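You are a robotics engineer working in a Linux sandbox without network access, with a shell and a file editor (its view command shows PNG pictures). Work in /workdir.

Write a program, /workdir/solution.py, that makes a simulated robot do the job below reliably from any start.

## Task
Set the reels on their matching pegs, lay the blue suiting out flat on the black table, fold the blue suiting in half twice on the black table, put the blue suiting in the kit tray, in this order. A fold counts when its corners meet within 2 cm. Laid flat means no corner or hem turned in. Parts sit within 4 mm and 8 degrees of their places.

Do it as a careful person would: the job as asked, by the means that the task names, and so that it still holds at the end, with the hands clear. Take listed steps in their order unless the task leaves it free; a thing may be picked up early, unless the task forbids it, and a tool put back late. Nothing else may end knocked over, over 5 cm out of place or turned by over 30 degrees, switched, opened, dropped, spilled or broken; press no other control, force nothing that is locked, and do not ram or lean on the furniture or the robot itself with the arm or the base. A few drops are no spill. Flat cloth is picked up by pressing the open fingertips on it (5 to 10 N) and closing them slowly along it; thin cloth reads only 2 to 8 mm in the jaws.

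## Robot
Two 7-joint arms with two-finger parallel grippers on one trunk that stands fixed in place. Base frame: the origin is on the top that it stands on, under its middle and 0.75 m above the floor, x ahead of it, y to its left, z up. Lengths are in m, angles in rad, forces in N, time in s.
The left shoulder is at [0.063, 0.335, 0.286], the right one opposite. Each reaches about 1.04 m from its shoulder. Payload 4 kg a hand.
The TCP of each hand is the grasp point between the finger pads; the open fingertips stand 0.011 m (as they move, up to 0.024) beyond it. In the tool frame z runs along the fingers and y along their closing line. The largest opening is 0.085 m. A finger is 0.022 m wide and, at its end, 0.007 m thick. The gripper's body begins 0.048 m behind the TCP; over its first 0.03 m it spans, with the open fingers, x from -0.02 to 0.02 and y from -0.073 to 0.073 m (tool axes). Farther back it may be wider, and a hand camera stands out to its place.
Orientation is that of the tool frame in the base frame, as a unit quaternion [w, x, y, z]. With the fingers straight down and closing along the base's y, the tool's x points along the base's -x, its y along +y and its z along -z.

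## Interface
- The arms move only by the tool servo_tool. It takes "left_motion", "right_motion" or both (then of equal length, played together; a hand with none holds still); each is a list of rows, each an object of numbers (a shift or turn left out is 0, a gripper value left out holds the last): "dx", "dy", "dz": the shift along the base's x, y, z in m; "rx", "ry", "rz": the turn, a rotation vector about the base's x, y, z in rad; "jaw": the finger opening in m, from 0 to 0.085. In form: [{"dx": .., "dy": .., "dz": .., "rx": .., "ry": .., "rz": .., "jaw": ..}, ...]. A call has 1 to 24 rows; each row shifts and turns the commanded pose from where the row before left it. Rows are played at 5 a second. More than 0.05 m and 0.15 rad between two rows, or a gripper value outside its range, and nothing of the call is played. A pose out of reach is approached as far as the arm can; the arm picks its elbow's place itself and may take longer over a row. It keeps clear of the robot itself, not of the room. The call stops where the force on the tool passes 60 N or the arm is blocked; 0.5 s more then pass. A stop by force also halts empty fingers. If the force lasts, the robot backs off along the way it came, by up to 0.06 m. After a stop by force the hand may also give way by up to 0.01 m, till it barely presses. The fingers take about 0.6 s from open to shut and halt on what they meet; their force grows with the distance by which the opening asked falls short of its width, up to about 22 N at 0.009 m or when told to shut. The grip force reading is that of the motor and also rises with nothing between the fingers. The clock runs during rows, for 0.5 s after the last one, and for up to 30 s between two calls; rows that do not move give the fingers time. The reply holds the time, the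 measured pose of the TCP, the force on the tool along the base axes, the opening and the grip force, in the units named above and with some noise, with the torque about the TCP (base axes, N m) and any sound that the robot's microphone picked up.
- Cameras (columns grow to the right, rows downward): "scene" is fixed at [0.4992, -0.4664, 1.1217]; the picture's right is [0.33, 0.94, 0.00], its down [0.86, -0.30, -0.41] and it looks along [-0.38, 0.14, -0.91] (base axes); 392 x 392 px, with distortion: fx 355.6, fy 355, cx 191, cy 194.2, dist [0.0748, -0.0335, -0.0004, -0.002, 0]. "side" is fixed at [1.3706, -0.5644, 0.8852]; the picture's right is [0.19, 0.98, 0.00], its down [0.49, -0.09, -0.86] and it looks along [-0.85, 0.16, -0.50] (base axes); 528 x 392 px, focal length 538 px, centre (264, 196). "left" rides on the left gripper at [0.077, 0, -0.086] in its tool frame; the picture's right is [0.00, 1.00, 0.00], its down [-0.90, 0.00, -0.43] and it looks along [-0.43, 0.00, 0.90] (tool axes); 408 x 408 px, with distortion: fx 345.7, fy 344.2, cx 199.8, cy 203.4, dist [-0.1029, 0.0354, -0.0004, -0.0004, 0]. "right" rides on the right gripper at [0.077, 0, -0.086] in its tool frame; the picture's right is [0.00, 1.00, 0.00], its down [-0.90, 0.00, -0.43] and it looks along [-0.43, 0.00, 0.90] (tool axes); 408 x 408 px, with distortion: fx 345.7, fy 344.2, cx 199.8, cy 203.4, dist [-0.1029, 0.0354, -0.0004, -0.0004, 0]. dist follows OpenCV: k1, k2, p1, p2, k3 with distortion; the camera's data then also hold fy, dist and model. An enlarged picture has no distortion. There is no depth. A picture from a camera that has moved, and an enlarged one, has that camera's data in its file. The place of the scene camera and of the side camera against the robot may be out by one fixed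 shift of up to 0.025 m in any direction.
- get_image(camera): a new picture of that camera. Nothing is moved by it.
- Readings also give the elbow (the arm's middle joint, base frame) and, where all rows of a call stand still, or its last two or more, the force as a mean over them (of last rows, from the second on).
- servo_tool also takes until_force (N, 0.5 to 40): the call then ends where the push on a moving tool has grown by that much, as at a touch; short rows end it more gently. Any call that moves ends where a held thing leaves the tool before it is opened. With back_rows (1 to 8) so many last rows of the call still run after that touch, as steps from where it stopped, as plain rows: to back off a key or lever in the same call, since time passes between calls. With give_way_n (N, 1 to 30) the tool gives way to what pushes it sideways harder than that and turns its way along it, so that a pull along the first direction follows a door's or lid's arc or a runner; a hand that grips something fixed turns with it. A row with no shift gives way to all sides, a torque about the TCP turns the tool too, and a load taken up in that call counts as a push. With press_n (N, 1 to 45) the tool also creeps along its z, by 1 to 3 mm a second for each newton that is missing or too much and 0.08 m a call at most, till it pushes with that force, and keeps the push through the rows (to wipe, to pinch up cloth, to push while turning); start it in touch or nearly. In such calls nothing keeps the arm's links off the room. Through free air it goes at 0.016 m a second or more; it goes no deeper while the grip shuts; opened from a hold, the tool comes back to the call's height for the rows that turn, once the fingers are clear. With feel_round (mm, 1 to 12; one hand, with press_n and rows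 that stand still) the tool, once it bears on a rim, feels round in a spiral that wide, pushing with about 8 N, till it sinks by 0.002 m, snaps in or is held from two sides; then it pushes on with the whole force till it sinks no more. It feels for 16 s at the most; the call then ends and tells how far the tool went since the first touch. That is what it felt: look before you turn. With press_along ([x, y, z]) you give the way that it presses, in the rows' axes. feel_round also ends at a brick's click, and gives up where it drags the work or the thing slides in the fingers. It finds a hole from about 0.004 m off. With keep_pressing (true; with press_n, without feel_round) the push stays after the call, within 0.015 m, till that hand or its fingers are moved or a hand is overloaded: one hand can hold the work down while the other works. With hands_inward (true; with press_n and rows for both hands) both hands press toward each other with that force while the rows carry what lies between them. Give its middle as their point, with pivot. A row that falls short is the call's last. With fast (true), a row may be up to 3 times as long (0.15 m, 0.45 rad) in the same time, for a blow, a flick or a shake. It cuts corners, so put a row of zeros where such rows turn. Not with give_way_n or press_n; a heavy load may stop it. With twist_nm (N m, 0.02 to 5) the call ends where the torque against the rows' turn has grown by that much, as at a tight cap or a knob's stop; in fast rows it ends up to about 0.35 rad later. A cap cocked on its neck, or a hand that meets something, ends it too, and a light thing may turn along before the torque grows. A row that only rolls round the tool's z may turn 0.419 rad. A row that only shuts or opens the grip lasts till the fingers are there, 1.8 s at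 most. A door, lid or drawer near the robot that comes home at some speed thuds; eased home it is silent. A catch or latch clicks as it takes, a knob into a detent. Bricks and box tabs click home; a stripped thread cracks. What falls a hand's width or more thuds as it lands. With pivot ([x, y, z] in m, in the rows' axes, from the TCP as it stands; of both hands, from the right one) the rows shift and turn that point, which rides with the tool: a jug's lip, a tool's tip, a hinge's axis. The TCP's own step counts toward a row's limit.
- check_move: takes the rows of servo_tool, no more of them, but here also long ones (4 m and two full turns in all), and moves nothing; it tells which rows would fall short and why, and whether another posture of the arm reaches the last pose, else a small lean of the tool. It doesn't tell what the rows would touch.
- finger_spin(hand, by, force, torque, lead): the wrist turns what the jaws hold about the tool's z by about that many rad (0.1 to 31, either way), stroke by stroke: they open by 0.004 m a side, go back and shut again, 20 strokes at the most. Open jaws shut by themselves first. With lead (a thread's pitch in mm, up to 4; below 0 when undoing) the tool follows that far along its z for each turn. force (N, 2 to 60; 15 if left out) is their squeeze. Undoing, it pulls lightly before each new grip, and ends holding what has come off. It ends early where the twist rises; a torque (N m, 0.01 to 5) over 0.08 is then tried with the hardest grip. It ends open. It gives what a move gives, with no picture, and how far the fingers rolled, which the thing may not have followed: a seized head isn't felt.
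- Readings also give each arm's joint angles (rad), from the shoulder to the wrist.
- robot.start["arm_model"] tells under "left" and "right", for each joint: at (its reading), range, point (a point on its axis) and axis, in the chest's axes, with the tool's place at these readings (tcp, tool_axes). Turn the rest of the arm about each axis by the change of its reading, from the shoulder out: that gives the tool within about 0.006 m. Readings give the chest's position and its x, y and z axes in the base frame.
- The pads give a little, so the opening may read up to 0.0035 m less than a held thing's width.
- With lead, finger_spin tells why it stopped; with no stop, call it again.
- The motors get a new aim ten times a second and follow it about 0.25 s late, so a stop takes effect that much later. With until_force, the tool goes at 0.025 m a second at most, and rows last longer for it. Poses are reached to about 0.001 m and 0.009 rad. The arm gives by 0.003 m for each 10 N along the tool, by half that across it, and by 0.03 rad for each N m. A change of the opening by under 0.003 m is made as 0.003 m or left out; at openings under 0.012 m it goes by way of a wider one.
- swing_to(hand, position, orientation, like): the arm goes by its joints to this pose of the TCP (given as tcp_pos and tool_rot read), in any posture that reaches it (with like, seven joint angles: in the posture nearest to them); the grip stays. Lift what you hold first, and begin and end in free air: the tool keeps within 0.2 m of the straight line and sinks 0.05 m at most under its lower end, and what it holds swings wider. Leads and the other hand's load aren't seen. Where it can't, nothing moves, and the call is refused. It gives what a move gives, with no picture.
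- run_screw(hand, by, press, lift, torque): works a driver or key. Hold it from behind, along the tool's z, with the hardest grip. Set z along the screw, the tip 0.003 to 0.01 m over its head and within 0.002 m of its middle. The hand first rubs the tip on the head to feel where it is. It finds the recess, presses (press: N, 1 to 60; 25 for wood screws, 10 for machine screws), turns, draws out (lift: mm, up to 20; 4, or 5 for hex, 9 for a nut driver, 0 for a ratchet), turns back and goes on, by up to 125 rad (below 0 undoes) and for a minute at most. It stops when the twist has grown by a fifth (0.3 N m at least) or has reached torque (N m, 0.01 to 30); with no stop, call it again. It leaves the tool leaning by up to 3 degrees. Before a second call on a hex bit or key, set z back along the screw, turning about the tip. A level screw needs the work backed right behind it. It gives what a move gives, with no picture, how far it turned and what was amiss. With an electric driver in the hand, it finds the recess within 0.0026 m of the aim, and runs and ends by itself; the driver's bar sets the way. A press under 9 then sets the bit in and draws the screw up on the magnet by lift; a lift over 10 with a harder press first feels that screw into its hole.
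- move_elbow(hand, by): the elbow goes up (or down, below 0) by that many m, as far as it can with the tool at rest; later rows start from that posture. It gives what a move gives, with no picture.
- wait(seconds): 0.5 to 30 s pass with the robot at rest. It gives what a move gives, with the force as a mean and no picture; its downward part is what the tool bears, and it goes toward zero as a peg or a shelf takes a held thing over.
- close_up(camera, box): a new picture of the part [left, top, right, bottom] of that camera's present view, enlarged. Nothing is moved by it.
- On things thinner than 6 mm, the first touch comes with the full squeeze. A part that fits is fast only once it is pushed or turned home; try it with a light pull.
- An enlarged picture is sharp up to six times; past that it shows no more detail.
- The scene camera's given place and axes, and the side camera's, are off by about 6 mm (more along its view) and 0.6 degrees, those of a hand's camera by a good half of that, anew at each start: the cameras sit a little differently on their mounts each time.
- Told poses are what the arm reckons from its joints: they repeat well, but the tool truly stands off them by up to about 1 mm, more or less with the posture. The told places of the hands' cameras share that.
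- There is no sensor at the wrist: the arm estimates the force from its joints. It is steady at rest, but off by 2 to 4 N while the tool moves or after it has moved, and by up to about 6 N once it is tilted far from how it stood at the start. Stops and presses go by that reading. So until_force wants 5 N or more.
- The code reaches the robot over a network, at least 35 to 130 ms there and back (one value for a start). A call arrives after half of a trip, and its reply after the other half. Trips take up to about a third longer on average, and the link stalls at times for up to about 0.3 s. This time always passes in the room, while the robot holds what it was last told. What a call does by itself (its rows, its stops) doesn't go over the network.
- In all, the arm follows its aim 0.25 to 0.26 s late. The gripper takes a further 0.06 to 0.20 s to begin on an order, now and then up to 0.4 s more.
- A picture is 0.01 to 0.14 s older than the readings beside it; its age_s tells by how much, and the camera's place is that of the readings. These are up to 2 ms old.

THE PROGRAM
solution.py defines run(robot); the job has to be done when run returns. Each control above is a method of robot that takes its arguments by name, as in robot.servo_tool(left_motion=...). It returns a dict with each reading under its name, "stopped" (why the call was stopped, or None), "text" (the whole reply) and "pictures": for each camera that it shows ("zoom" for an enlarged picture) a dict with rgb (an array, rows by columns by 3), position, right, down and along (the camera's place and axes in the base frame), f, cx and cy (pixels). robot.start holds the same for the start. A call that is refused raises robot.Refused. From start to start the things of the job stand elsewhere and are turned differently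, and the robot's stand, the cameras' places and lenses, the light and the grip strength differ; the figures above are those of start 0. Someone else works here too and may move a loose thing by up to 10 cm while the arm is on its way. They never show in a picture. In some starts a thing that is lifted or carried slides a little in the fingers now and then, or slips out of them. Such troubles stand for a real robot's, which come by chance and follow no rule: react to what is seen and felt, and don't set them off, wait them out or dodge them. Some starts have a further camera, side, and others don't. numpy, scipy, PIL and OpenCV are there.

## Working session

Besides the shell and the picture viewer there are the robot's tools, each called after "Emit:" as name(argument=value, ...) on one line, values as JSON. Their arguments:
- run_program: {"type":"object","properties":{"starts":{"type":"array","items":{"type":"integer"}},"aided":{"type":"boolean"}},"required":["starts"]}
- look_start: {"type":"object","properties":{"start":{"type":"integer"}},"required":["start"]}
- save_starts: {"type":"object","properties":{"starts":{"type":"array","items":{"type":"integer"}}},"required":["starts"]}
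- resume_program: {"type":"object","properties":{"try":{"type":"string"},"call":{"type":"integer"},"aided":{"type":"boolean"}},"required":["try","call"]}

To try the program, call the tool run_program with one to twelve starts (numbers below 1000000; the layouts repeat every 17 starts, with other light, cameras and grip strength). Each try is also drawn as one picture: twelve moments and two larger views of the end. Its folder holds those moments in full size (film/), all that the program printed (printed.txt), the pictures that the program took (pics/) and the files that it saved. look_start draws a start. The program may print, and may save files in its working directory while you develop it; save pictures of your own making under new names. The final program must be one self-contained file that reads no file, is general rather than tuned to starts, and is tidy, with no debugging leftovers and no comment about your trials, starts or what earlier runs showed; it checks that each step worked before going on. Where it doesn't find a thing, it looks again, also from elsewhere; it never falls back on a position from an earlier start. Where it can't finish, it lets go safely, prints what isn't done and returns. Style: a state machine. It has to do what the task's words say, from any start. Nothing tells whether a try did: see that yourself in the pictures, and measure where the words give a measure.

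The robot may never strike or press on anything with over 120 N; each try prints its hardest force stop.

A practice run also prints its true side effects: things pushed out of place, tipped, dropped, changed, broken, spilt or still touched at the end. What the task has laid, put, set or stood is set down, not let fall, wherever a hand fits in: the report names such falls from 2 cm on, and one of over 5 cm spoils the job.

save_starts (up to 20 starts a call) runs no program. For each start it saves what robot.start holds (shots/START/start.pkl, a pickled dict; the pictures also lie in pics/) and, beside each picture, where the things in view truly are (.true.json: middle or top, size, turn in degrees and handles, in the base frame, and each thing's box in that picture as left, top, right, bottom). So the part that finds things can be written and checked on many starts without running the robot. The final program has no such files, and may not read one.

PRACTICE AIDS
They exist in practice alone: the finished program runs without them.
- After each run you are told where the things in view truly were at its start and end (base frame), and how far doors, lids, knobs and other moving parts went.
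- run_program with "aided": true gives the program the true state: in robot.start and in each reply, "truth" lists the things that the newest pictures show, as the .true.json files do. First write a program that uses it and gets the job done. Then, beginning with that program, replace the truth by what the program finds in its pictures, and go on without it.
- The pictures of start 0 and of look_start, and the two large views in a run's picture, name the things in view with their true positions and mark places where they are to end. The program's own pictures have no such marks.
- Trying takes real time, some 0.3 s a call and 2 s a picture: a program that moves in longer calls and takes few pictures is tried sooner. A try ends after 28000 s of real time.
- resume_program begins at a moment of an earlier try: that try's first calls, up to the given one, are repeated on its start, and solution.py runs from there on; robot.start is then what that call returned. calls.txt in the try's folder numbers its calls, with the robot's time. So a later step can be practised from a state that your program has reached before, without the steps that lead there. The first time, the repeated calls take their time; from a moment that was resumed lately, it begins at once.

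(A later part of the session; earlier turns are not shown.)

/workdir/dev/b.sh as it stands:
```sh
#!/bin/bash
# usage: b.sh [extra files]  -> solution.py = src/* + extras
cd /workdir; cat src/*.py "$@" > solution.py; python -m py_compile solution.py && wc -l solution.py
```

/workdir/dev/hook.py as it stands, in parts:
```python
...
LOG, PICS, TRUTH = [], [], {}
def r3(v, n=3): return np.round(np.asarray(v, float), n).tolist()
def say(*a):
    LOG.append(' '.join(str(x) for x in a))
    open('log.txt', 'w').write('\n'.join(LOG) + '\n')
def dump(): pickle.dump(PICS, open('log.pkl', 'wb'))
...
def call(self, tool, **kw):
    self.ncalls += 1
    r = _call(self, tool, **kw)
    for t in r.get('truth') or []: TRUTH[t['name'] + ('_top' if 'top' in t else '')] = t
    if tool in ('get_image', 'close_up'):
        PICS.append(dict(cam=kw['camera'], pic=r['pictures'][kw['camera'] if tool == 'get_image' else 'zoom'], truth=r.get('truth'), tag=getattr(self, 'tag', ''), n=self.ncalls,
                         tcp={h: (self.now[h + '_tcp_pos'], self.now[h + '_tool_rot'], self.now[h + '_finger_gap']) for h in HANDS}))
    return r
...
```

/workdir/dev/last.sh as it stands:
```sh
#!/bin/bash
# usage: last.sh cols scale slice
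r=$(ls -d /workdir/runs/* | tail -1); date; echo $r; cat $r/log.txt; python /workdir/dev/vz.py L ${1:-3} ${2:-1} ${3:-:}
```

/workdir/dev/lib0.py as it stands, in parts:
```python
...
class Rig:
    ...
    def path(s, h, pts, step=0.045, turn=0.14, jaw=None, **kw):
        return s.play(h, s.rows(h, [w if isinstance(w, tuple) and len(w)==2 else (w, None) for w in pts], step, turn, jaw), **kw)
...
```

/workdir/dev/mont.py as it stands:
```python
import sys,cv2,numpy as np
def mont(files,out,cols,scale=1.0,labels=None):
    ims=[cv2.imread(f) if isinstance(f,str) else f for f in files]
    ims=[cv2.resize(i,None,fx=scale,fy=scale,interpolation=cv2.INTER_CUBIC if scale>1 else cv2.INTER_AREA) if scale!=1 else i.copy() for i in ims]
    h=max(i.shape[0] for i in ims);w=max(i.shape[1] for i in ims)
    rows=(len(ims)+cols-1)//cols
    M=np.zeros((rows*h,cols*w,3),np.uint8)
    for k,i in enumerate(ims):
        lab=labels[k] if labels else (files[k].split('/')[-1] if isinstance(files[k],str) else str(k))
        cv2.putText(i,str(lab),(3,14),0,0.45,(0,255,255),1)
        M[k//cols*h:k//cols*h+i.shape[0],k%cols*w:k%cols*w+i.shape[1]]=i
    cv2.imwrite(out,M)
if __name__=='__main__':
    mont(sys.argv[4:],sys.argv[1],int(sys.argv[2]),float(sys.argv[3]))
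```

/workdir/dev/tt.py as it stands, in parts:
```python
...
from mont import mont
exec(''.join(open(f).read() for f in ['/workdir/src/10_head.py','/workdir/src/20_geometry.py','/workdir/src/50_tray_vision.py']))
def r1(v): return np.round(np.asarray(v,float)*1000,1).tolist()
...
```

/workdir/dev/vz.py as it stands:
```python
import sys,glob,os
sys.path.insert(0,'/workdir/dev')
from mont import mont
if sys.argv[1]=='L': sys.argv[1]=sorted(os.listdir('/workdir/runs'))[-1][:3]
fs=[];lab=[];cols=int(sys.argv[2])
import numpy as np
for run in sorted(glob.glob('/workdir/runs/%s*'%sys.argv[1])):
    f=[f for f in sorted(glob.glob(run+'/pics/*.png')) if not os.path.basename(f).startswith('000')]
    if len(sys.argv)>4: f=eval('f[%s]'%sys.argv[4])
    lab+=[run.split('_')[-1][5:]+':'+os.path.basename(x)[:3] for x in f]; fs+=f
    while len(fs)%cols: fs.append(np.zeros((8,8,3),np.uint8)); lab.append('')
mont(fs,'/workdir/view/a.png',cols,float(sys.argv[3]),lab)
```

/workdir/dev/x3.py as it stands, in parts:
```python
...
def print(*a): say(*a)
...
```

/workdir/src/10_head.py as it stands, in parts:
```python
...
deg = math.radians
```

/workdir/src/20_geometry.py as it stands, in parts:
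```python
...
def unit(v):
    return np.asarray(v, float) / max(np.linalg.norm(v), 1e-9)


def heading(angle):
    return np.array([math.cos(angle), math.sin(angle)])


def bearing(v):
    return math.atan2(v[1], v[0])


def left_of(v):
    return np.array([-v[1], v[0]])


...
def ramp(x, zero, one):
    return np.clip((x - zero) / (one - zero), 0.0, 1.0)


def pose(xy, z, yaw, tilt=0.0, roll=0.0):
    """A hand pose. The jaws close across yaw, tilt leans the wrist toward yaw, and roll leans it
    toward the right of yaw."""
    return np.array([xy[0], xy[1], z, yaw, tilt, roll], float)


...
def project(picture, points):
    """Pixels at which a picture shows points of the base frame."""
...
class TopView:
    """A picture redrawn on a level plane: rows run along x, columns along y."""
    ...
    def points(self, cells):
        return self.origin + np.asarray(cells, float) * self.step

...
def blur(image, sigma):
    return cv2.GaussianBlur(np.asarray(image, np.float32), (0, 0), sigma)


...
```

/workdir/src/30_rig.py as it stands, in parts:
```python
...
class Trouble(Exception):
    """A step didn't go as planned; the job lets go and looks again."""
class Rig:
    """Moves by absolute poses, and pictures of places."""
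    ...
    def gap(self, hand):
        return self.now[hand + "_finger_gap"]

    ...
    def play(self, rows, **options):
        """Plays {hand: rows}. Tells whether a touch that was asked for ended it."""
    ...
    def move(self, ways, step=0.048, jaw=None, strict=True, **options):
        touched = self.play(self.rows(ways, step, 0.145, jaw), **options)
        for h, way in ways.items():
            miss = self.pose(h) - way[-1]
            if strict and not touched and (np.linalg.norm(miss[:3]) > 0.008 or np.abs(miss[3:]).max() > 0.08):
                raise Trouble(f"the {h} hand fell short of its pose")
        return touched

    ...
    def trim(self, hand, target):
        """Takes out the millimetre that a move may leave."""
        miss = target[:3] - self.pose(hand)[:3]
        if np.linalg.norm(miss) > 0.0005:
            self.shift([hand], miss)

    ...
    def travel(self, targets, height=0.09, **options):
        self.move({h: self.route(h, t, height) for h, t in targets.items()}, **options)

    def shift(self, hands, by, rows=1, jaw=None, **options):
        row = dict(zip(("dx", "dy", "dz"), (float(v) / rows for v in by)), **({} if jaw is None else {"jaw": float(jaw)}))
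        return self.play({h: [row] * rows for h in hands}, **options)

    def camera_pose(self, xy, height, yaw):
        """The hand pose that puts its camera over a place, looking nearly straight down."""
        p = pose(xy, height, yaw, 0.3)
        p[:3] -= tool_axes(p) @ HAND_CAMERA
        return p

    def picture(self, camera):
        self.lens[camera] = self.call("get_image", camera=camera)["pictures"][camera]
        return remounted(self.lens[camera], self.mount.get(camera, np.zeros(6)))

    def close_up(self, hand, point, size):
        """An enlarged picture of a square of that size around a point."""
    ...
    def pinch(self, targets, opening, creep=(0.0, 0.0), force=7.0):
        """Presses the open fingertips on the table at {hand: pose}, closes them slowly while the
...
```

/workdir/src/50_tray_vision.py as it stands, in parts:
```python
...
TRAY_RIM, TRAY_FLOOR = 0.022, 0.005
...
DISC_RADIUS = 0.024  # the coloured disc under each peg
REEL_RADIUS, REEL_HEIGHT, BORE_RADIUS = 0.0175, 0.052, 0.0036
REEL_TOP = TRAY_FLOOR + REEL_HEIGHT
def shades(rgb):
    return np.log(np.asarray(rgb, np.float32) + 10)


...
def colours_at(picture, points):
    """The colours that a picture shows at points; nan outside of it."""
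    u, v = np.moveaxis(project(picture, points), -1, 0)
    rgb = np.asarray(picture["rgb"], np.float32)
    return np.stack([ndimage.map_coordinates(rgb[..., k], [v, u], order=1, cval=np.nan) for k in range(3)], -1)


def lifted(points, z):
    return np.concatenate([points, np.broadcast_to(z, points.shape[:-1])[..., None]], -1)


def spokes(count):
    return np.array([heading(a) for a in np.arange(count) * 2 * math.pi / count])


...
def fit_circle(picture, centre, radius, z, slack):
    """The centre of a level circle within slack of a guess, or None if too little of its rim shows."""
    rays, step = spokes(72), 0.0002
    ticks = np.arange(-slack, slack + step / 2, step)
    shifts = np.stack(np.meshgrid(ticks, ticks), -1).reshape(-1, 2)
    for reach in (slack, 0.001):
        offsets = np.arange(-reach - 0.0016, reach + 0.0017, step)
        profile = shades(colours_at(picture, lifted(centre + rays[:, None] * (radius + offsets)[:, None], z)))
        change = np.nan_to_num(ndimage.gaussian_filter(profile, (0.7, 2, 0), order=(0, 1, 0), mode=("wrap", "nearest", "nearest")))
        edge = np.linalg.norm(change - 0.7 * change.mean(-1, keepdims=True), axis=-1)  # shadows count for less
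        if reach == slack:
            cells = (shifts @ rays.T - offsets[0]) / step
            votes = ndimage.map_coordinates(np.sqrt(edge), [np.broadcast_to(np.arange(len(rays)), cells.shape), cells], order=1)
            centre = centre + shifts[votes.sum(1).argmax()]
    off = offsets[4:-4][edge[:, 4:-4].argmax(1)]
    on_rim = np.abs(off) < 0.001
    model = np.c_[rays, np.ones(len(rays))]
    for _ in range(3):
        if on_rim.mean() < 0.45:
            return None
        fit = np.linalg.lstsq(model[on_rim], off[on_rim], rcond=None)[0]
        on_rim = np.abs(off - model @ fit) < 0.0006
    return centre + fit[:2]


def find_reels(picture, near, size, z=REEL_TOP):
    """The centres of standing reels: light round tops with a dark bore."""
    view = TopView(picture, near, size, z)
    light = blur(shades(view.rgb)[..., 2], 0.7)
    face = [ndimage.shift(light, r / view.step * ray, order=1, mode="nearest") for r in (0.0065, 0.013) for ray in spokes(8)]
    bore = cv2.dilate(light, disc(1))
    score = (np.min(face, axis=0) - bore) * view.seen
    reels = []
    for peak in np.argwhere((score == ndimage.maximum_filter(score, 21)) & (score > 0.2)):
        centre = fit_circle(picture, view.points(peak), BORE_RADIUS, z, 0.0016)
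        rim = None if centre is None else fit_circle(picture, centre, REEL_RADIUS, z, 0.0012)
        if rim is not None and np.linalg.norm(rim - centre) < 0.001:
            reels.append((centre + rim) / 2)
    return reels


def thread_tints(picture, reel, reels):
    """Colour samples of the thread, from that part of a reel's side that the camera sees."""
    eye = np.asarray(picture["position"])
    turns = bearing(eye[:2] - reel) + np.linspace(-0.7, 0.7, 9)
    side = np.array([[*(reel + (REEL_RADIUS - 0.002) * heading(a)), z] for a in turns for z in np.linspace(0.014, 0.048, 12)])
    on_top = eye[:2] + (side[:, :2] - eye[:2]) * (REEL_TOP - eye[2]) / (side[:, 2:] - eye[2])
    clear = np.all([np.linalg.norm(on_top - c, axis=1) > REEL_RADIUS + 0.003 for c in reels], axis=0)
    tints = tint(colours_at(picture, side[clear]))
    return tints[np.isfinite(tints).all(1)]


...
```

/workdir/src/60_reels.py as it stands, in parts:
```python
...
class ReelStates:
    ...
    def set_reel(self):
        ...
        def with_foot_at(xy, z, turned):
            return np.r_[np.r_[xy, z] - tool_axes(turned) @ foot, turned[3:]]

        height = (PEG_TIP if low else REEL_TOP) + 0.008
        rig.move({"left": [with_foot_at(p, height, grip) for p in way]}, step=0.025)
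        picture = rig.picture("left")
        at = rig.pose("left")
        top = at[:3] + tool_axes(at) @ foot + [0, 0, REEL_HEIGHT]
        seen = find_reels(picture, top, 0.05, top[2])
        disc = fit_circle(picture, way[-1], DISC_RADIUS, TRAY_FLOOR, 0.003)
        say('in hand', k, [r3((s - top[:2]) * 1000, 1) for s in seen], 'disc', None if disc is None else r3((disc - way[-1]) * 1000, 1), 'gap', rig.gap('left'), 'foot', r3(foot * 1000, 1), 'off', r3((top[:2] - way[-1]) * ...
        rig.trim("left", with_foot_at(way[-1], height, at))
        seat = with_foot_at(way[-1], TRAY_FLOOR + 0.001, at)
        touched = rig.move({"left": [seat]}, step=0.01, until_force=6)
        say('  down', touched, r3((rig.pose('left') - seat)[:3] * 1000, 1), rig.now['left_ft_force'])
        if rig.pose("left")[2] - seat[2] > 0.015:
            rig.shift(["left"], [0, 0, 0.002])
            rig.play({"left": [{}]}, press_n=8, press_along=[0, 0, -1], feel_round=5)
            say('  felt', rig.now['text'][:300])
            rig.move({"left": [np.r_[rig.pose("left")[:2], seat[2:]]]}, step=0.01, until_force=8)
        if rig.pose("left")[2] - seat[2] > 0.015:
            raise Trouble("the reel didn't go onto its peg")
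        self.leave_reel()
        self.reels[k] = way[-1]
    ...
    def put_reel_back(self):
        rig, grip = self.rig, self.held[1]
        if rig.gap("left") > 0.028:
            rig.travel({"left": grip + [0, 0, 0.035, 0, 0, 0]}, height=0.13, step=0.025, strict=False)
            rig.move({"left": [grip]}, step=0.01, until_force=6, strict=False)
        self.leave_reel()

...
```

```bash
cd /workdir; for r in runs/026*; do echo == $r; cut -c1-260 $r/log.txt; done
```

```text
== runs/026_start203
in hand 1 [] disc [-0.9, 0.9] gap 0.0345 foot [-0.2, 0.0, 54.8] off [0.2, -0.4] [180.1, 0.1, 0.1] t 20.8
  down False [0.3, 0.2, 0.1] [-0.3, 0.2, -0.6]
in hand 0 [] disc [-1.2, 0.2] gap 0.0348 foot [0.1, -0.3, 54.1] off [-0.9, 0.6] [180.3, -0.1, -0.1] t 33.7
  down False [0.0, 0.2, 0.0] [0.2, 0.4, 0.4]
in hand 2 [] disc [-0.8, -0.1] gap 0.0348 foot [-0.5, -0.1, 54.2] off [-0.5, -0.1] [180.5, 0.1, 0.0] t 47.6
  down False [-0.1, 0.7, -0.6] [-1.2, -0.8, 0.4]
in hand 3 [[1.2, -1.4]] disc [-0.6, -0.3] gap 0.0348 foot [0.1, -0.2, 54.0] off [0.6, 0.1] [180.5, 0.2, -0.1] t 63.2
  down False [-0.3, -0.0, -0.5] [0.1, 0.4, 0.8]
not done: set the reels on their pegs; lay the suiting flat; fold it twice; put it in the tray
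mount [1.1, -1.9, -4.3, 1.9, -4.8, -0.2] {'locate_tray': 1, 'survey_tray': 2, 'take_reel': 4, 'set_reel': 4, 'reels_done': 1} 77.0
== runs/026_start204
in hand 1 [[-0.3, 0.9]] disc [0.7, -1.2] gap 0.0347 foot [-0.2, -0.1, 54.0] off [0.5, -0.8] [179.8, -0.2, 0.1] t 20.1
  down False [-0.3, 0.4, 0.2] [1.5, -1.2, 0.4]
in hand 0 [[-1.7, 0.5]] disc [-0.4, 1.2] gap 0.0347 foot [0.5, -0.1, 54.7] off [0.4, 1.1] [179.7, 0.5, -0.1] t 33.6
  down False [0.4, -0.3, 0.3] [2.2, -0.5, 0.6]
in hand 2 [[0.1, 0.2]] disc [-0.3, 0.8] gap 0.0344 foot [-0.0, -0.2, 54.5] off [0.1, 0.3] [180.1, 0.0, -0.1] t 48.0
  down False [-0.1, -0.3, 0.0] [1.5, 1.0, 1.2]
in hand 3 [[-0.6, 0.3]] disc [-0.1, 1.1] gap 0.0347 foot [-0.5, -0.3, 54.8] off [0.1, -0.4] [180.0, -0.2, 0.0] t 61.4
  down False [-0.1, 1.0, 0.1] [0.1, 0.2, 1.4]
not done: set the reels on their pegs; lay the suiting flat; fold it twice; put it in the tray
mount [-1.7, 1.4, 0.9, -5.8, 1.1, 1.0] {'locate_tray': 1, 'survey_tray': 2, 'take_reel': 4, 'set_reel': 4, 'reels_done': 1} 74.1
== runs/026_start206
in hand 1 [] disc [0.2, 0.3] gap 0.0347 foot [0.0, -0.0, 55.2] off [-0.1, 0.7] [179.5, 0.1, -0.1] t 21.9
  down False [0.1, -0.7, 0.0] [-0.7, -1.1, -1.2]
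in hand 0 [] disc [0.2, 0.3] gap 0.0347 foot [0.4, -0.0, 54.7] off [0.2, 0.0] [180.0, -0.1, -0.1] t 35.5
  down False [0.3, -0.2, -0.1] [-0.6, -0.5, -3.5]
in hand 2 [[-1.8, 0.3]] disc [-0.0, 0.4] gap 0.0347 foot [0.3, -0.3, 54.3] off [0.5, 0.8] [180.1, 0.3, -0.2] t 49.9
  down False [0.2, 0.4, 0.3] [0.2, -0.6, -1.6]
in hand 3 [[-2.3, -0.8]] disc [-0.1, 0.1] gap 0.0347 foot [9.5, -0.2, 53.7] off [0.5, 1.3] [210.4, -9.8, 0.1] t 65.3
  down False [0.4, 0.1, 0.2] [0.0, 0.2, -1.5]
not done: set the reels on their pegs; lay the suiting flat; fold it twice; put it in the tray
mount [2.8, -2.2, 0.6, 0.8, -1.4, -1.7] {'locate_tray': 1, 'survey_tray': 2, 'take_reel': 4, 'set_reel': 4, 'reels_done': 1} 79.3
== runs/026_start210
take_reel: the reel isn't where it was
in hand 1 [[-0.4, -0.9]] disc [-0.5, -0.1] gap 0.0347 foot [0.2, -0.2, 54.2] off [-0.1, 0.8] [179.7, -0.0, -0.1] t 37.9
  down False [0.3, 0.8, -0.9] [0.7, 0.8, -1.2]
in hand 0 [] disc [-0.9, 0.1] gap 0.0347 foot [0.0, -0.0, 54.4] off [-0.1, 0.2] [180.2, -0.2, 0.2] t 51.6
  down False [-0.5, -0.4, -0.3] [0.0, -0.5, -1.1]
in hand 2 [] disc [-0.6, -0.4] gap 0.0347 foot [-0.7, -0.2, 54.2] off [0.3, -0.7] [180.1, -0.2, 0.1] t 65.6
  down False [-0.1, 0.9, 0.8] [-0.1, 0.3, -1.0]
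in hand 3 [[0.3, -0.7]] disc [-1.0, -0.1] gap 0.0347 foot [-0.2, -0.3, 54.6] off [0.2, 0.3] [179.8, -0.2, -0.1] t 80.9
  down False [-0.4, -0.4, 0.0] [-0.5, 0.2, -0.8]
stand_reel_up: a reel is missing
stand_reel_up: a reel is missing
stand_reel_up: a reel is missing
stand_reel_up: a reel is missing
stand_reel_up: a reel is missing
stand_reel_up: a reel is missing
stand_reel_up: a reel is missing
stand_reel_up: a reel is missing
stand_reel_up: a reel is missing
stand_reel_up: a reel is missing
not done: set the reels on their pegs; lay the suiting flat; fold it twice; put it in the tray
mount [-0.0, -3.3, -3.7, -4.5, 3.7, -0.8] {'locate_tray': 1, 'survey_tray': 13, 'take_reel': 5, 'recover': 11, 'set_reel': 4, 'stand_reel_up': 10} 188.0
== runs/026_start211
in hand 1 [[-0.1, 0.9]] disc [-0.6, -0.2] gap 0.0348 foot [-0.0, 0.0, 54.4] off [0.3, 0.3] [180.1, 0.0, -0.1] t 22.0
  down False [-0.2, -0.1, 0.0] [-0.3, -0.9, -0.4]
in hand 0 [[-0.9, 0.5]] disc [-0.7, 0.2] gap 0.0348 foot [0.3, -0.0, 54.9] off [-0.5, 0.5] [180.1, -0.3, -0.3] t 35.1
  down False [-0.0, -0.4, -0.5] [-0.6, 0.3, -0.1]
in hand 2 [[-0.5, 1.5]] disc [-0.4, -0.1] gap 0.0348 foot [-0.4, 0.4, 53.9] off [-0.0, -0.2] [180.0, 0.0, 0.2] t 50.4
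  down False [-0.2, 0.0, 0.1] [-0.4, -0.5, 0.4]
in hand 3 [[-0.4, 0.8]] disc [-0.5, 0.7] gap 0.0348 foot [0.3, 0.1, 53.7] off [0.1, 0.6] [179.9, 0.1, -0.2] t 66.0
  down False [0.5, 0.4, -0.6] [-0.2, 0.6, 0.5]
not done: set the reels on their pegs; lay the suiting flat; fold it twice; put it in the tray
mount [0.4, 2.4, 0.2, -4.5, 1.3, 0.4] {'locate_tray': 1, 'survey_tray': 2, 'take_reel': 4, 'set_reel': 4, 'reels_done': 1} 80.1
== runs/026_start212
in hand 1 [] disc [-0.8, -1.4] gap 0.0337 foot [-0.6, -0.1, 54.4] off [-0.2, 0.6] [180.0, -0.1, -0.1] t 21.5
  down False [-0.4, -0.5, 0.0] [0.2, 1.3, -0.8]
in hand 0 [] disc [-1.6, -0.3] gap 0.0337 foot [-0.5, -0.1, 54.3] off [-0.5, 0.4] [179.7, 0.1, -0.2] t 34.3
  down True [-0.1, 0.7, 3.4] [0.9, -1.3, 1.2]
in hand 2 [] disc [-2.6, -0.4] gap 0.0337 foot [0.4, 0.0, 53.5] off [0.7, 0.3] [180.1, 0.0, 0.0] t 49.4
  down False [-0.9, 0.1, 0.4] [-0.3, 1.2, -0.8]
in hand 3 [] disc [-1.6, -0.6] gap 0.0337 foot [0.6, -0.1, 54.1] off [-0.2, 0.6] [180.1, 0.3, -0.2] t 64.6
  down False [-0.1, 0.1, 0.5] [-3.2, 1.2, 0.8]
not done: set the reels on their pegs; lay the suiting flat; fold it twice; put it in the tray
mount [-2.9, -0.3, -5.8, 4.2, 2.1, 1.8] {'locate_tray': 1, 'survey_tray': 2, 'take_reel': 4, 'set_reel': 4, 'reels_done': 1} 78.1
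== runs/026_start215
stand_reel_up: a reel is missing
in hand 1 [[-0.9, 1.4]] disc [-0.9, -0.3] gap 0.0348 foot [0.1, -0.0, 54.2] off [-0.3, -0.1] [180.1, -0.0, 0.1] t 34.3
  down False [0.1, -0.4, -1.0] [0.8, -0.6, -0.3]
in hand 0 [[-1.1, 0.5]] disc [-0.3, -0.2] gap 0.0348 foot [0.8, -0.1, 53.5] off [0.2, -0.1] [179.9, -0.1, -0.2] t 47.2
  down False [0.2, 0.1, 0.1] [1.0, -2.6, -2.5]
in hand 2 [[-1.4, 0.7]] disc [-0.9, -0.1] gap 0.0348 foot [-0.2, -0.2, 54.4] off [-0.5, 0.5] [180.1, 0.1, 0.0] t 61.5
  down False [-0.0, -0.3, -0.1] [2.9, -2.1, -1.5]
in hand 3 [[-1.2, 0.7]] disc [-0.4, -0.4] gap 0.0348 foot [-0.2, -0.2, 54.3] off [-0.3, 0.2] [179.7, 0.1, 0.1] t 76.8
  down False [0.2, 0.1, 0.4] [0.7, -1.4, -2.5]
stand_reel_up: a reel is missing
stand_reel_up: a reel is missing
stand_reel_up: a reel is missing
stand_reel_up: a reel is missing
not done: set the reels on their pegs; lay the suiting flat; fold it twice; put it in the tray
mount [1.1, -1.3, 5.6, -3.9, 0.2, -0.2] {'locate_tray': 1, 'survey_tray': 7, 'stand_reel_up': 5, 'recover': 5, 'take_reel': 4, 'set_reel': 4, 'reels_done': 1} 132.7
== runs/026_start217
in hand 1 [[0.9, 0.6]] disc [0.4, -0.2] gap 0.0344 foot [-0.7, 0.1, 54.3] off [-0.1, -0.7] [180.0, -0.1, -0.1] t 22.1
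  down False [-0.1, 0.1, -0.2] [-0.1, 0.4, 1.7]
in hand 0 [[1.2, 0.5]] disc [0.2, -0.6] gap 0.0344 foot [-0.3, -0.2, 54.0] off [-0.3, -0.9] [180.0, 0.0, 0.1] t 37.2
  down False [-0.3, 0.2, -0.6] [-1.4, -1.1, 0.8]
in hand 2 [[-0.5, 0.0]] disc [0.0, 0.0] gap 0.0344 foot [0.1, -0.1, 54.0] off [-0.4, 0.4] [180.0, 0.0, 0.0] t 51.1
  down False [-0.1, -0.4, 0.2] [-1.2, -0.7, 4.4]
in hand 3 [[0.7, 0.2]] disc [-0.3, 0.1] gap 0.034 foot [0.2, -0.0, 54.3] off [-0.0, 0.0] [180.0, 0.0, -0.1] t 66.1
  down False [-0.2, 0.0, -0.1] [0.3, -1.6, 2.6]
not done: set the reels on their pegs; lay the suiting flat; fold it twice; put it in the tray
mount [-0.1, 1.7, -2.1, -2.4, 1.3, 0.0] {'locate_tray': 1, 'survey_tray': 2, 'take_reel': 4, 'set_reel': 4, 'reels_done': 1} 80.0
```

```bash
cd /workdir; cat > /tmp/v.py <<'E'
import sys,glob,pickle,time
sys.path.insert(0,'/workdir/dev')
from mont import mont
exec(''.join(open(f).read() for f in sorted(glob.glob('/workdir/src/*.py'))))
ims=[];lab=[]
for s,ks in ((210,(4,17,18,19)),(215,(1,2,3,8)),(212,(5,7,9,11))):
    L=pickle.load(open(f'/workdir/runs/026_start{s}/log.pkl','rb'))
    for k in ks:
        p=L[k]['pic']; im=p['rgb'][...,::-1].copy()
        for q in find_reels(p,[0.2,-0.08],0.6): cv2.circle(im,tuple(project(p,[*q,REEL_TOP]).astype(int).tolist()),8,(0,0,255),1)
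        ims.append(im); lab.append(f'{s}.{k}')
mont(ims,'/workdir/view/a.png',4,0.95,lab)
E
python /tmp/v.py
```

```text
(no output)
```

View /workdir/view/a.png

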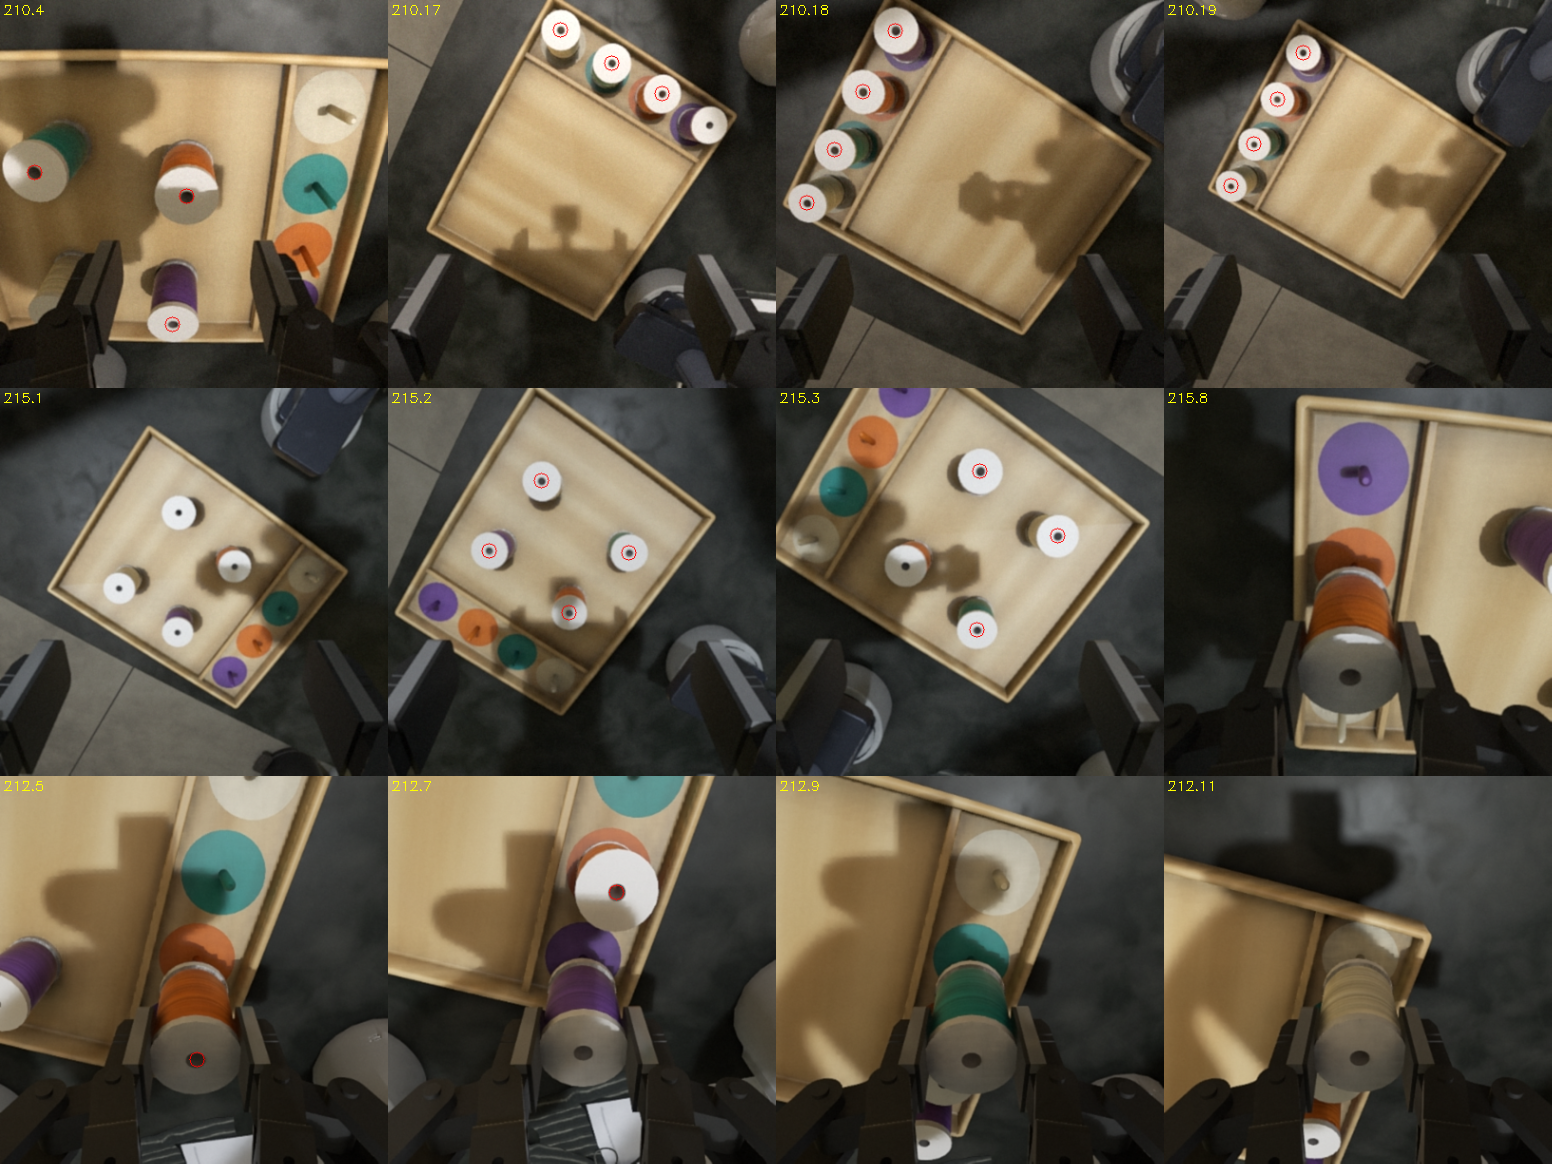

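```bash
cd /workdir; python - <<'E'
s=open('src/50_tray_vision.py').read()
a=s.index('def find_reels'); b=s.index('def thread_tints')
s=s[:a]+'''def find_reels(picture, near, size, z=REEL_TOP):
    """The centres of standing reels: light round tops with a dark bore."""
    view = TopView(picture, near, size, z)
    light = blur(shades(view.rgb).mean(-1), 0.8)
    face = np.min([ndimage.shift(light, r / view.step * ray, order=1, mode="nearest") for r in (0.0065, 0.009) for ray in spokes(10)], axis=0)
    score = blur(face - light, 0.8) * view.seen
    patch = np.moveaxis(np.mgrid[-22:23, -22:23], 0, -1) * 0.00025
    reels = []
    for peak in np.argwhere((score == ndimage.maximum_filter(score, 15)) & (score > 0.1)):
        centre, top, bore = view.points(peak), face[tuple(peak)], light[tuple(peak)]
        for _ in range(2):
            shade = shades(colours_at(picture, lifted(centre + patch, z))).mean(-1)
            dark = np.nan_to_num(ramp(shade, 0.8 * top + 0.2 * bore, 0.5 * (top + bore))) * (np.linalg.norm(patch, axis=-1) < 0.0055)
            centre = centre + np.tensordot(dark, patch, 2) / (dark.sum() + 1e-6)
        rim = fit_circle(picture, centre, REEL_RADIUS, z, 0.0012) if dark.sum() * 0.00025 ** 2 > BORE_RADIUS ** 2 else None
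        if rim is not None and np.linalg.norm(rim - centre) < 0.0015:
            reels.append(centre)
    return reels


'''+s[b:]
s=s.replace("    on_rim = np.abs(off) < 0.001\n","    on_rim = (np.abs(off - np.median(off)) < 0.0008) & (np.abs(off) < 0.0015)\n").replace("on_rim.mean() < 0.45","on_rim.mean() < 0.4")
open('src/50_tray_vision.py','w').write(s)
E
cat > /tmp/t.py <<'E'
import sys,glob,pickle,time
exec(''.join(open(f).read() for f in sorted(glob.glob('/workdir/src/*.py'))))
for r in sorted(glob.glob('/workdir/runs/02[56]*')):
    L=pickle.load(open(r+'/log.pkl','rb')); out=[]
    for e in L[:30]:
        if e['cam']!='left': continue
        p=e['pic']; tcp,q,gap=e['tcp']['left']
        if gap<0.04:
            f=find_reels(p,tcp,0.05,tcp[2]-0.0025); out.append('H%d'%len(f)); continue
        T=[np.array(t['centre'][:2]) for t in e['truth'] if 'reel' in t['name']]
        T=[t for t in T if (lambda u:(u>25).all() and (u<383).all())(project(p,[*t,0.057]))]
        F=find_reels(p,[0.2,-0.08],0.56)
        miss=sum(all(np.linalg.norm(t-f)>0.01 for f in F) for t in T); false=sum(all(np.linalg.norm(np.array(t['centre'][:2])-f)>0.01 for t in e['truth'] if 'reel' in t['name']) for f in F)
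        out.append(('.' if not miss and not false else 'm%df%d'%(miss,false))+('h' if tcp[2]<0.15 else ''))
    print(r[-8:],' '.join(out))
E
python /tmp/t.py
```

```text
5_start1 m0f3 m0f1 m0f1 .h
_start10 m0f1 m0f1 . .h
_start11 . m0f3 m0f1 .h
_start13 . . . m1f0h
_start16 m0f3 m0f4 m0f2 .h
5_start2 m0f1 . . m0f1h
5_start6 . . m0f1 m1f0h
5_start8 . m0f3 m0f4 m1f0h
start203 m0f2 . m0f1 m0f3h H1 m1f3h H1 .h H1 .h H1 m0f1 m0f1 m0f2
start204 . . m0f2 m0f2h H1 m1f3h H1 m0f1h H1 m0f1h H1 m0f3 m0f1 m0f3
start206 m0f3 m0f3 m0f1 m0f2h H1 .h H1 .h H1 m2f0h H1 m0f1 m0f4 m0f3
start210 m0f2 m0f1 . m1f1h m0f2 m0f3 . m1f3h H1 m0f1h H1 .h H0 m0f1h H2 m0f3 m0f1 m0f2 m0f1 m0f1 m0f2 m0f1 m0f1 m0f1 . m0f1 m0f1 m0f4 .
start211 m0f1 m0f1 m0f2 m1f3h H1 m0f1h H2 m0f2h H1 .h H2 m0f1 . m0f3
start212 . . m0f3 m0f1h H1 .h H1 m0f1h H1 m0f1h H1 . m0f1 .
start215 . . m0f2 . . m0f1 m0f1h H1 m1f0h H1 .h H2 m0f2h H1 . . . m1f1 m0f1 . m0f1 m1f0 m0f1 m1f1 m0f1 m0f1 m0f1 m0f1 m2f0
start217 m0f2 m0f3 m0f2 m1f1h H1 .h H2 m0f2h H1 m0f2h H1 m0f1 m0f3 .
```

```bash
cd /workdir; cat > /tmp/t2.py <<'E'
import sys,glob,pickle,time
exec(''.join(open(f).read() for f in sorted(glob.glob('/workdir/src/*.py'))))
def cands(picture, near, size, z):
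    view = TopView(picture, near, size, z)
    light = blur(shades(view.rgb).mean(-1), 0.8)
    face = np.min([ndimage.shift(light, r / view.step * ray, order=1, mode="nearest") for r in (0.0065, 0.009) for ray in spokes(10)], axis=0)
    score = blur(face - light, 0.8) * view.seen
    patch = np.moveaxis(np.mgrid[-22:23, -22:23], 0, -1) * 0.00025
    for peak in np.argwhere((score == ndimage.maximum_filter(score, 15)) & (score > 0.08)):
        centre, top, bore = view.points(peak), face[tuple(peak)], light[tuple(peak)]
        for _ in range(2):
            shade = shades(colours_at(picture, lifted(centre + patch, z))).mean(-1)
            dark = np.nan_to_num(ramp(shade, 0.8 * top + 0.2 * bore, 0.5 * (top + bore))) * (np.linalg.norm(patch, axis=-1) < 0.0055)
            centre = centre + np.tensordot(dark, patch, 2) / (dark.sum() + 1e-6)
        rays=spokes(24)
        ring=lambda r: shades(colours_at(picture, lifted(centre + r*rays, z)))
        drop=(ring(0.0052)-ring(0.002)).mean(-1)
        rim=np.linalg.norm(ring(0.0157)-ring(0.0193),axis=-1); inner=np.linalg.norm(ring(0.0157)-ring(0.0115),axis=-1)
        f=ring(0.011); t=np.nanmedian(f-f[:,1:2],0)
        yield centre,[score[tuple(peak)],np.sqrt(dark.sum()/np.pi)*0.25,np.nanpercentile(drop,10),np.nanmedian(rim),np.nanmedian(inner),np.nanmedian(f),t[0],t[2]]
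X={'pos':[],'neg':[],'hand':[]}; missed=0
for r in sorted(glob.glob('/workdir/runs/02[56]*')):
    L=pickle.load(open(r+'/log.pkl','rb')); out=[]
    for k,e in enumerate(L[:22]):
        if e['cam']!='left': continue
        p=e['pic']; tcp,q,gap=e['tcp']['left']
        if gap<0.04:
            X['hand']+=[f for c,f in cands(p,tcp,0.05,tcp[2]-0.0025) if np.linalg.norm(c-tcp[:2])<0.005]; continue
        T=[np.array(t['centre'][:2]) for t in e['truth'] if 'reel' in t['name']]
        for c,f in cands(p,[0.2,-0.08],0.56,0.057):
            X['pos' if any(np.linalg.norm(t-c)<0.008 for t in T) else 'neg'].append(f)
pickle.dump(X,open('/tmp/X.pkl','wb'))
np.set_printoptions(precision=2,suppress=True,linewidth=150)
for k,v in X.items(): print(k,len(v)); print(np.nanpercentile(v,[0,1,5,50,95,99,100],axis=0))
E
python /tmp/t2.py 2>&1 | grep -v Warn
```

```text
pos 431
[[ 0.11  1.61 -0.03  0.32  0.    4.75 -0.09 -0.25]
 [ 0.53  2.93  0.62  0.38  0.01  4.85 -0.09 -0.22]
 [ 0.75  3.12  0.72  0.46  0.01  4.92 -0.01 -0.18]
 [ 1.08  3.4   0.96  0.88  0.02  5.38  0.02 -0.03]
 [ 1.35  3.6   1.25  1.84  0.04  5.54  0.09  0.01]
 [ 1.69  3.65  1.37  2.2   0.06  5.58  0.12  0.02]
 [ 1.88  3.67  1.62  2.42  0.5   5.58  0.13  0.03]]
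neg 2154
[[ 0.08  1.47 -0.85  0.01  0.01  2.86 -0.97 -0.97]
 [ 0.08  1.86 -0.18  0.03  0.02  3.12 -0.69 -0.67]
 [ 0.08  2.23 -0.05  0.04  0.04  3.32 -0.05 -0.4 ]
 [ 0.12  3.    0.08  0.12  0.14  4.22  0.1  -0.18]
 [ 0.33  3.81  0.27  0.32  0.4   5.22  0.28  0.02]
 [ 0.46  4.12  0.39  0.68  0.63  5.38  0.62  0.47]
 [ 0.97  4.66  0.8   1.35  0.97  5.58  0.73  0.56]]
hand 31
[[ 0.26  3.14  0.34  0.49  0.07  4.31  0.01 -0.17]
 [ 0.26  3.2   0.36  0.52  0.08  4.33  0.01 -0.17]
 [ 0.31  3.39  0.4   0.67  0.09  4.4   0.02 -0.17]
 [ 0.6   3.56  0.54  0.99  0.14  4.53  0.07 -0.12]
 [ 0.73  3.77  0.64  1.29  0.32  4.84  0.09 -0.05]
 [ 0.75  3.79  0.65  1.33  0.45  4.91  0.11 -0.04]
 [ 0.76  3.79  0.65  1.33  0.5   4.92  0.12 -0.03]]
```

```bash
cd /workdir; python - <<'E'
import pickle,numpy as np
X=pickle.load(open('/tmp/X.pkl','rb')); np.set_printoptions(precision=2,suppress=True,linewidth=150)
for k,v in X.items():
    v=np.array(v); ok=(v[:,2]>0.25)&(v[:,3]>0.25)&(v[:,1]>2.5)&(v[:,1]<4.1)&(v[:,3]>2*v[:,4])
    print(k,ok.sum(),len(v)); print(v[ok] if k=='neg' else v[~ok])
s=open('src/50_tray_vision.py').read()
a=s.index('        rim = fit_circle(picture, centre, REEL_RADIUS'); b=s.index('    return reels')
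s=s[:a]+'''        bore, lip, top, rim, beyond = (shades(colours_at(picture, lifted(centre + r * spokes(24), z))) for r in radii)
        edge, unevenness = (np.median(np.nan_to_num(np.linalg.norm(rim - other, axis=1))) for other in (beyond, top))
        size = math.sqrt(dark.sum() / math.pi) * 0.00025
        if np.percentile((lip - bore).mean(1), 10) > contrast and edge > max(0.25, 2 * unevenness) and abs(size - BORE_RADIUS) < 0.001:
            reels.append(centre)
'''+s[b:]
s=s.replace("def find_reels(picture, near, size, z=REEL_TOP):","def find_reels(picture, near, size, z=REEL_TOP, contrast=0.45):")
s=s.replace("(score > 0.1)):","(score > contrast / 2)):")
s=s.replace("    reels = []\n    for peak","    radii = (BORE_RADIUS - 0.0015, BORE_RADIUS + 0.0017, REEL_RADIUS - 0.006, REEL_RADIUS - 0.0018, REEL_RADIUS + 0.0018)\n    reels = []\n    for peak")
s=s.replace("centre, top, bore = view.points(peak), face[tuple(peak)], light[tuple(peak)]","centre, high, low = view.points(peak), face[tuple(peak)], light[tuple(peak)]").replace("ramp(shade, 0.8 * top + 0.2 * bore, 0.5 * (top + bore))","ramp(shade, 0.8 * high + 0.2 * low, 0.5 * (high + low))")
s=s.replace("0.0175, 0.052, 0.0036","0.0175, 0.052, 0.0035")
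open('src/50_tray_vision.py','w').write(s)
E
sed -i 's/f=find_reels(p,tcp,0.05,tcp\[2\]-0.0025)/f=find_reels(p,tcp,0.05,tcp[2]-0.0025,0.2)/' /tmp/t.py; python /tmp/t.py
```

```text
pos 430 431
[[ 0.2   1.61 -0.03  0.46  0.5   5.53  0.01  0.  ]]
neg 13 2154
[[ 0.41  3.1   0.26  0.29  0.05  4.   -0.73 -0.22]
 [ 0.39  2.89  0.27  0.74  0.1   4.04  0.39  0.42]
 [ 0.97  3.45  0.8   1.35  0.02  5.45  0.05 -0.02]
 [ 0.17  2.78  0.28  0.31  0.11  5.32  0.08 -0.13]
 [ 0.23  3.22  0.32  0.39  0.06  4.9  -0.51 -0.07]
 [ 0.37  2.64  0.3   0.85  0.07  4.91 -0.74 -0.04]
 [ 0.29  2.96  0.31  0.63  0.1   4.68  0.28  0.53]
 [ 0.31  2.63  0.4   0.31  0.14  5.07  0.08 -0.  ]
 [ 0.1   2.88  0.35  0.29  0.08  4.94  0.08 -0.01]
 [ 0.37  3.14  0.27  0.3   0.07  4.47  0.27  0.44]
 [ 0.36  3.28  0.36  0.33  0.05  4.95 -0.51 -0.04]
 [ 0.38  3.01  0.28  0.64  0.05  4.91 -0.66 -0.05]
 [ 0.23  3.23  0.3   0.42  0.14  4.85  0.13 -0.22]]
hand 31 31
[]
5_start1 . . . .h
_start10 . . . .h
_start11 . . . .h
_start13 . . . m1f0h
_start16 . . . .h
5_start2 . . . .h
5_start6 . . . m1f0h
5_start8 . . . m1f0h
start203 . . . .h H1 m1f0h H1 .h H1 .h H1 . . .
start204 . . . .h H1 m1f0h H1 .h H1 .h H1 . . .
start206 . . . .h H1 .h H1 .h H1 m2f0h H1 . . .
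start210 . . . m1f0h . . . m1f0h H1 .h H1 .h H1 .h H1 . . . . . . . . . . . . . .
start211 . . . m1f0h H1 .h H1 .h H1 .h H1 . . .
start212 . . . .h H1 .h H1 .h H1 .h H1 . . .
start215 . . . . . . .h H1 m1f0h H1 .h H1 .h H1 . . . . . . . . . . . . . . .
start217 . . . m1f0h H1 .h H1 .h H1 .h H1 . . .
```

```bash
cd /workdir; python - <<'E'
s=open('src/60_reels.py').read()
a=s.index('        seen = find_reels(picture, top'); b=s.index('        if rig.pose("left")[2] - seat[2] > 0.015:')
s=s[:a]+'''        seen = [s for s in find_reels(picture, top, 0.05, top[2], contrast=0.2) if np.linalg.norm(s - top[:2]) < 0.0045]
        if not seen and self.visits["put_reel_back"] < 3:
            raise Trouble("the reel has slid in the fingers")
        aim, across = way[-1], left_of(heading(at[3]))
        disc = fit_circle(picture, aim, DISC_RADIUS, TRAY_FLOOR, 0.003)
        say('in hand', k, [r3((s - top[:2]) * 1000, 1) for s in seen], 'disc', None if disc is None else r3((disc - way[-1]) * 1000, 1), 'gap', rig.gap('left'), 't', rig.now['time'])
        if seen and disc is not None:
            aim = (aim + disc) / 2 + across * (((disc - aim) / 2 - seen[0] + top[:2]) @ across)
        rig.trim("left", with_foot_at(aim, height, at))
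        seat = with_foot_at(aim, TRAY_FLOOR + 0.001, at)
        rig.move({"left": [seat]}, step=0.01, until_force=6)
'''+s[b:]
s=s.replace('''        rig, grip = self.rig, self.held[1]
''','''        rig, grip = self.rig, self.held[1]
        self.visits["put_reel_back"] += 1
''')
open('src/60_reels.py','w').write(s)
E
cat > dev/x4.py <<'E'
def C_(): return np.array(TRUTH['blue suiting']['own_corners'])[:, :2]
def look(g, c, size=0.46):
    g.travel({'right': g.camera_pose(c, 0.52, 0.0)}, jaw=0.085)
    g.close_up('right', [*c, 0], size); t = TRUTH['blue suiting']; say('look', t['own_corners'], t['lies_open'], t['top_z'], g.now['time'])
def twist(g, a, b, yaw, turn, force=8):
    g.travel({'right': pose(a, 0.012, yaw)}, height=0.06, jaw=0.08)
    g.play({'right': [{'jaw': 0.08}] * 3}, press_n=force)
    n = math.ceil(max(abs(turn) / 0.08, np.linalg.norm(b - a) / 0.012))
    g.play({'right': [{'dx': float((b - a)[0] / n), 'dy': float((b - a)[1] / n), 'rz': turn / n}] * n}, press_n=force)
    say('twist', r3(g.pose('right')), g.now['right_ft_force'])
    g.shift(['right'], [0, 0, 0.06], rows=2)
def run(robot):
    g = Rig(robot); g.picture('right')
    look(g, [0.22, -0.6])
    c = C_().mean(0)
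    twist(g, c, c + [0, -0.03], deg(30), deg(90))
    look(g, [0.22, -0.6])
    c = C_().mean(0)
    twist(g, c, np.array([0.205, -0.61]), deg(120), -deg(90))
    look(g, [0.22, -0.6])
    C = C_(); F = C[np.argsort(C[:, 0])[2:]]; B, A = F[np.argsort(F[:, 1])]
    ey = unit(A - B); ex = -left_of(ey); a = bearing(ey)
    PR, PL = B - ex * 0.028 + ey * 0.02, A - ex * 0.028 - ey * 0.02
    g.travel({'left': pose([0.42, -0.27], 0.2, deg(85), deg(40))}, height=0.2)
    say(g.pinch({'right': pose(PR, 0, a), 'left': pose(PL, 0, a, deg(45))}, 0.04), g.now['time'])
    at = lambda x, z, sep: {'left': [pose([x, -0.49], z, deg(85), deg(45))], 'right': [pose([x, -0.49 - sep], z, deg(90))]}
    g.move(at(0.22, 0.31, 0.2), step=0.035)
    try:
        for k in range(12):
            g.call('wait', seconds=0.5)
            say(r3(g.pose('left')[1] - g.pose('right')[1]), g.now['left_ft_force'], g.now['right_ft_force'], g.gap('left'), g.gap('right'))
            g.shift(['right'], [0, -0.01, 0])
    except Trouble as e: say(e, g.now['text'][:400])
    dump()
E
dev/b.sh dev/hook.py dev/x4.py
```

```text
897 solution.py
```

Emit:
resume_program(try="runs/013_start0", call=37, aided=true)

```text
start 0: the program crashed; ended at 88 s after 7 calls; force stops 0; side effects: none; picture: runs/027_start0/film.png
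truly, at the start (base frame, m): kit tray middle [0.19, -0.056, 0.02], turned -4.0 degrees; cream thread reel middle [0.235, -0.129, 0.031], turned -4.0 degrees; teal thread reel middle [0.131, -0.114, 0.031], turned -4.0 degrees; orange thread reel middle [0.149, -0.033, 0.031], turned -4.0 degrees; purple thread reel middle [0.246, -0.048, 0.031], turned -4.0 degrees; blue suiting middle [0.043, -0.79, 0.013], its own corners [[-0.052, -0.8, 0.0], [-0.028, -0.708, 0.0], [0.006, -0.696, 0.003], [0.137, -0.892, 0.0]], 33% lying open; black table top [-0.057, -0.129, 0.0], turned 90.0 degrees; kit tray top [0.188, -0.086, 0.005], turned -4.0 degrees
truly, at the end (base frame, m): kit tray middle [0.19, -0.056, 0.02], turned -4.0 degrees; cream thread reel middle [0.235, -0.129, 0.031], turned -4.0 degrees; teal thread reel middle [0.131, -0.114, 0.031], turned -4.0 degrees; orange thread reel middle [0.149, -0.033, 0.031], turned -4.0 degrees; purple thread reel middle [0.246, -0.048, 0.031], turned -4.0 degrees; blue suiting middle [0.21, -0.613, 0.001], its own corners [[0.34, -0.767, 0.0], [0.071, -0.727, 0.0], [0.077, -0.466, 0.001], [0.361, -0.486, 0.0]], 95% lying open; black table top [-0.057, -0.129, 0.0], turned 90.0 degrees; kit tray top [0.188, -0.086, 0.005], turned -4.0 degrees; small card sheet middle [-0.107, -0.345, 0.0], its own corners [[0.025, -0.47, 0.0], [-0.034, -0.179, 0.0], [-0.24, -0.221, 0.001], [-0.18, -0.512, 0.0]], 100% lying open
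Traceback (most recent call last):
  File "solution.py", line 879, in run
    twist(g, c, c + [0, -0.03], deg(30), deg(90))
    ~~~~~^^^^^^^^^^^^^^^^^^^^^^^^^^^^^^^^^^^^^^^^
  File "solution.py", line 874, in twist
    g.shift(['right'], [0, 0, 0.06], rows=2)
    ~~~~~~~^^^^^^^^^^^^^^^^^^^^^^^^^^^^^^^^^
  File "solution.py", line 242, in shift
    return self.play({h: [row] * rows for h in hands}, **options)
           ~~~~~~~~~^^^^^^^^^^^^^^^^^^^^^^^^^^^^^^^^^^^^^^^^^^^^^
  File "solution.py", line 189, in play
    raise Trouble(stopped)
<run_path>.Trouble: stopped in row 2 (right hand): the held thing left the tool; the commanded pose is now the measured one
```

```bash
cd /workdir; dev/last.sh 3 1 '-3:'
```

```text
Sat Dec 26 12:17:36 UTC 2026
/workdir/runs/027_start0
look [[0.073, -0.733, 0.0], [0.07, -0.459, 0.0], [0.342, -0.43, 0.001], [0.355, -0.715, 0.0]] 0.97 0.009 78.4
twist [0.211, -0.613, 0.013, 2.092, 0.006, -0.006] [1.3, 2.4, 8.6]
```

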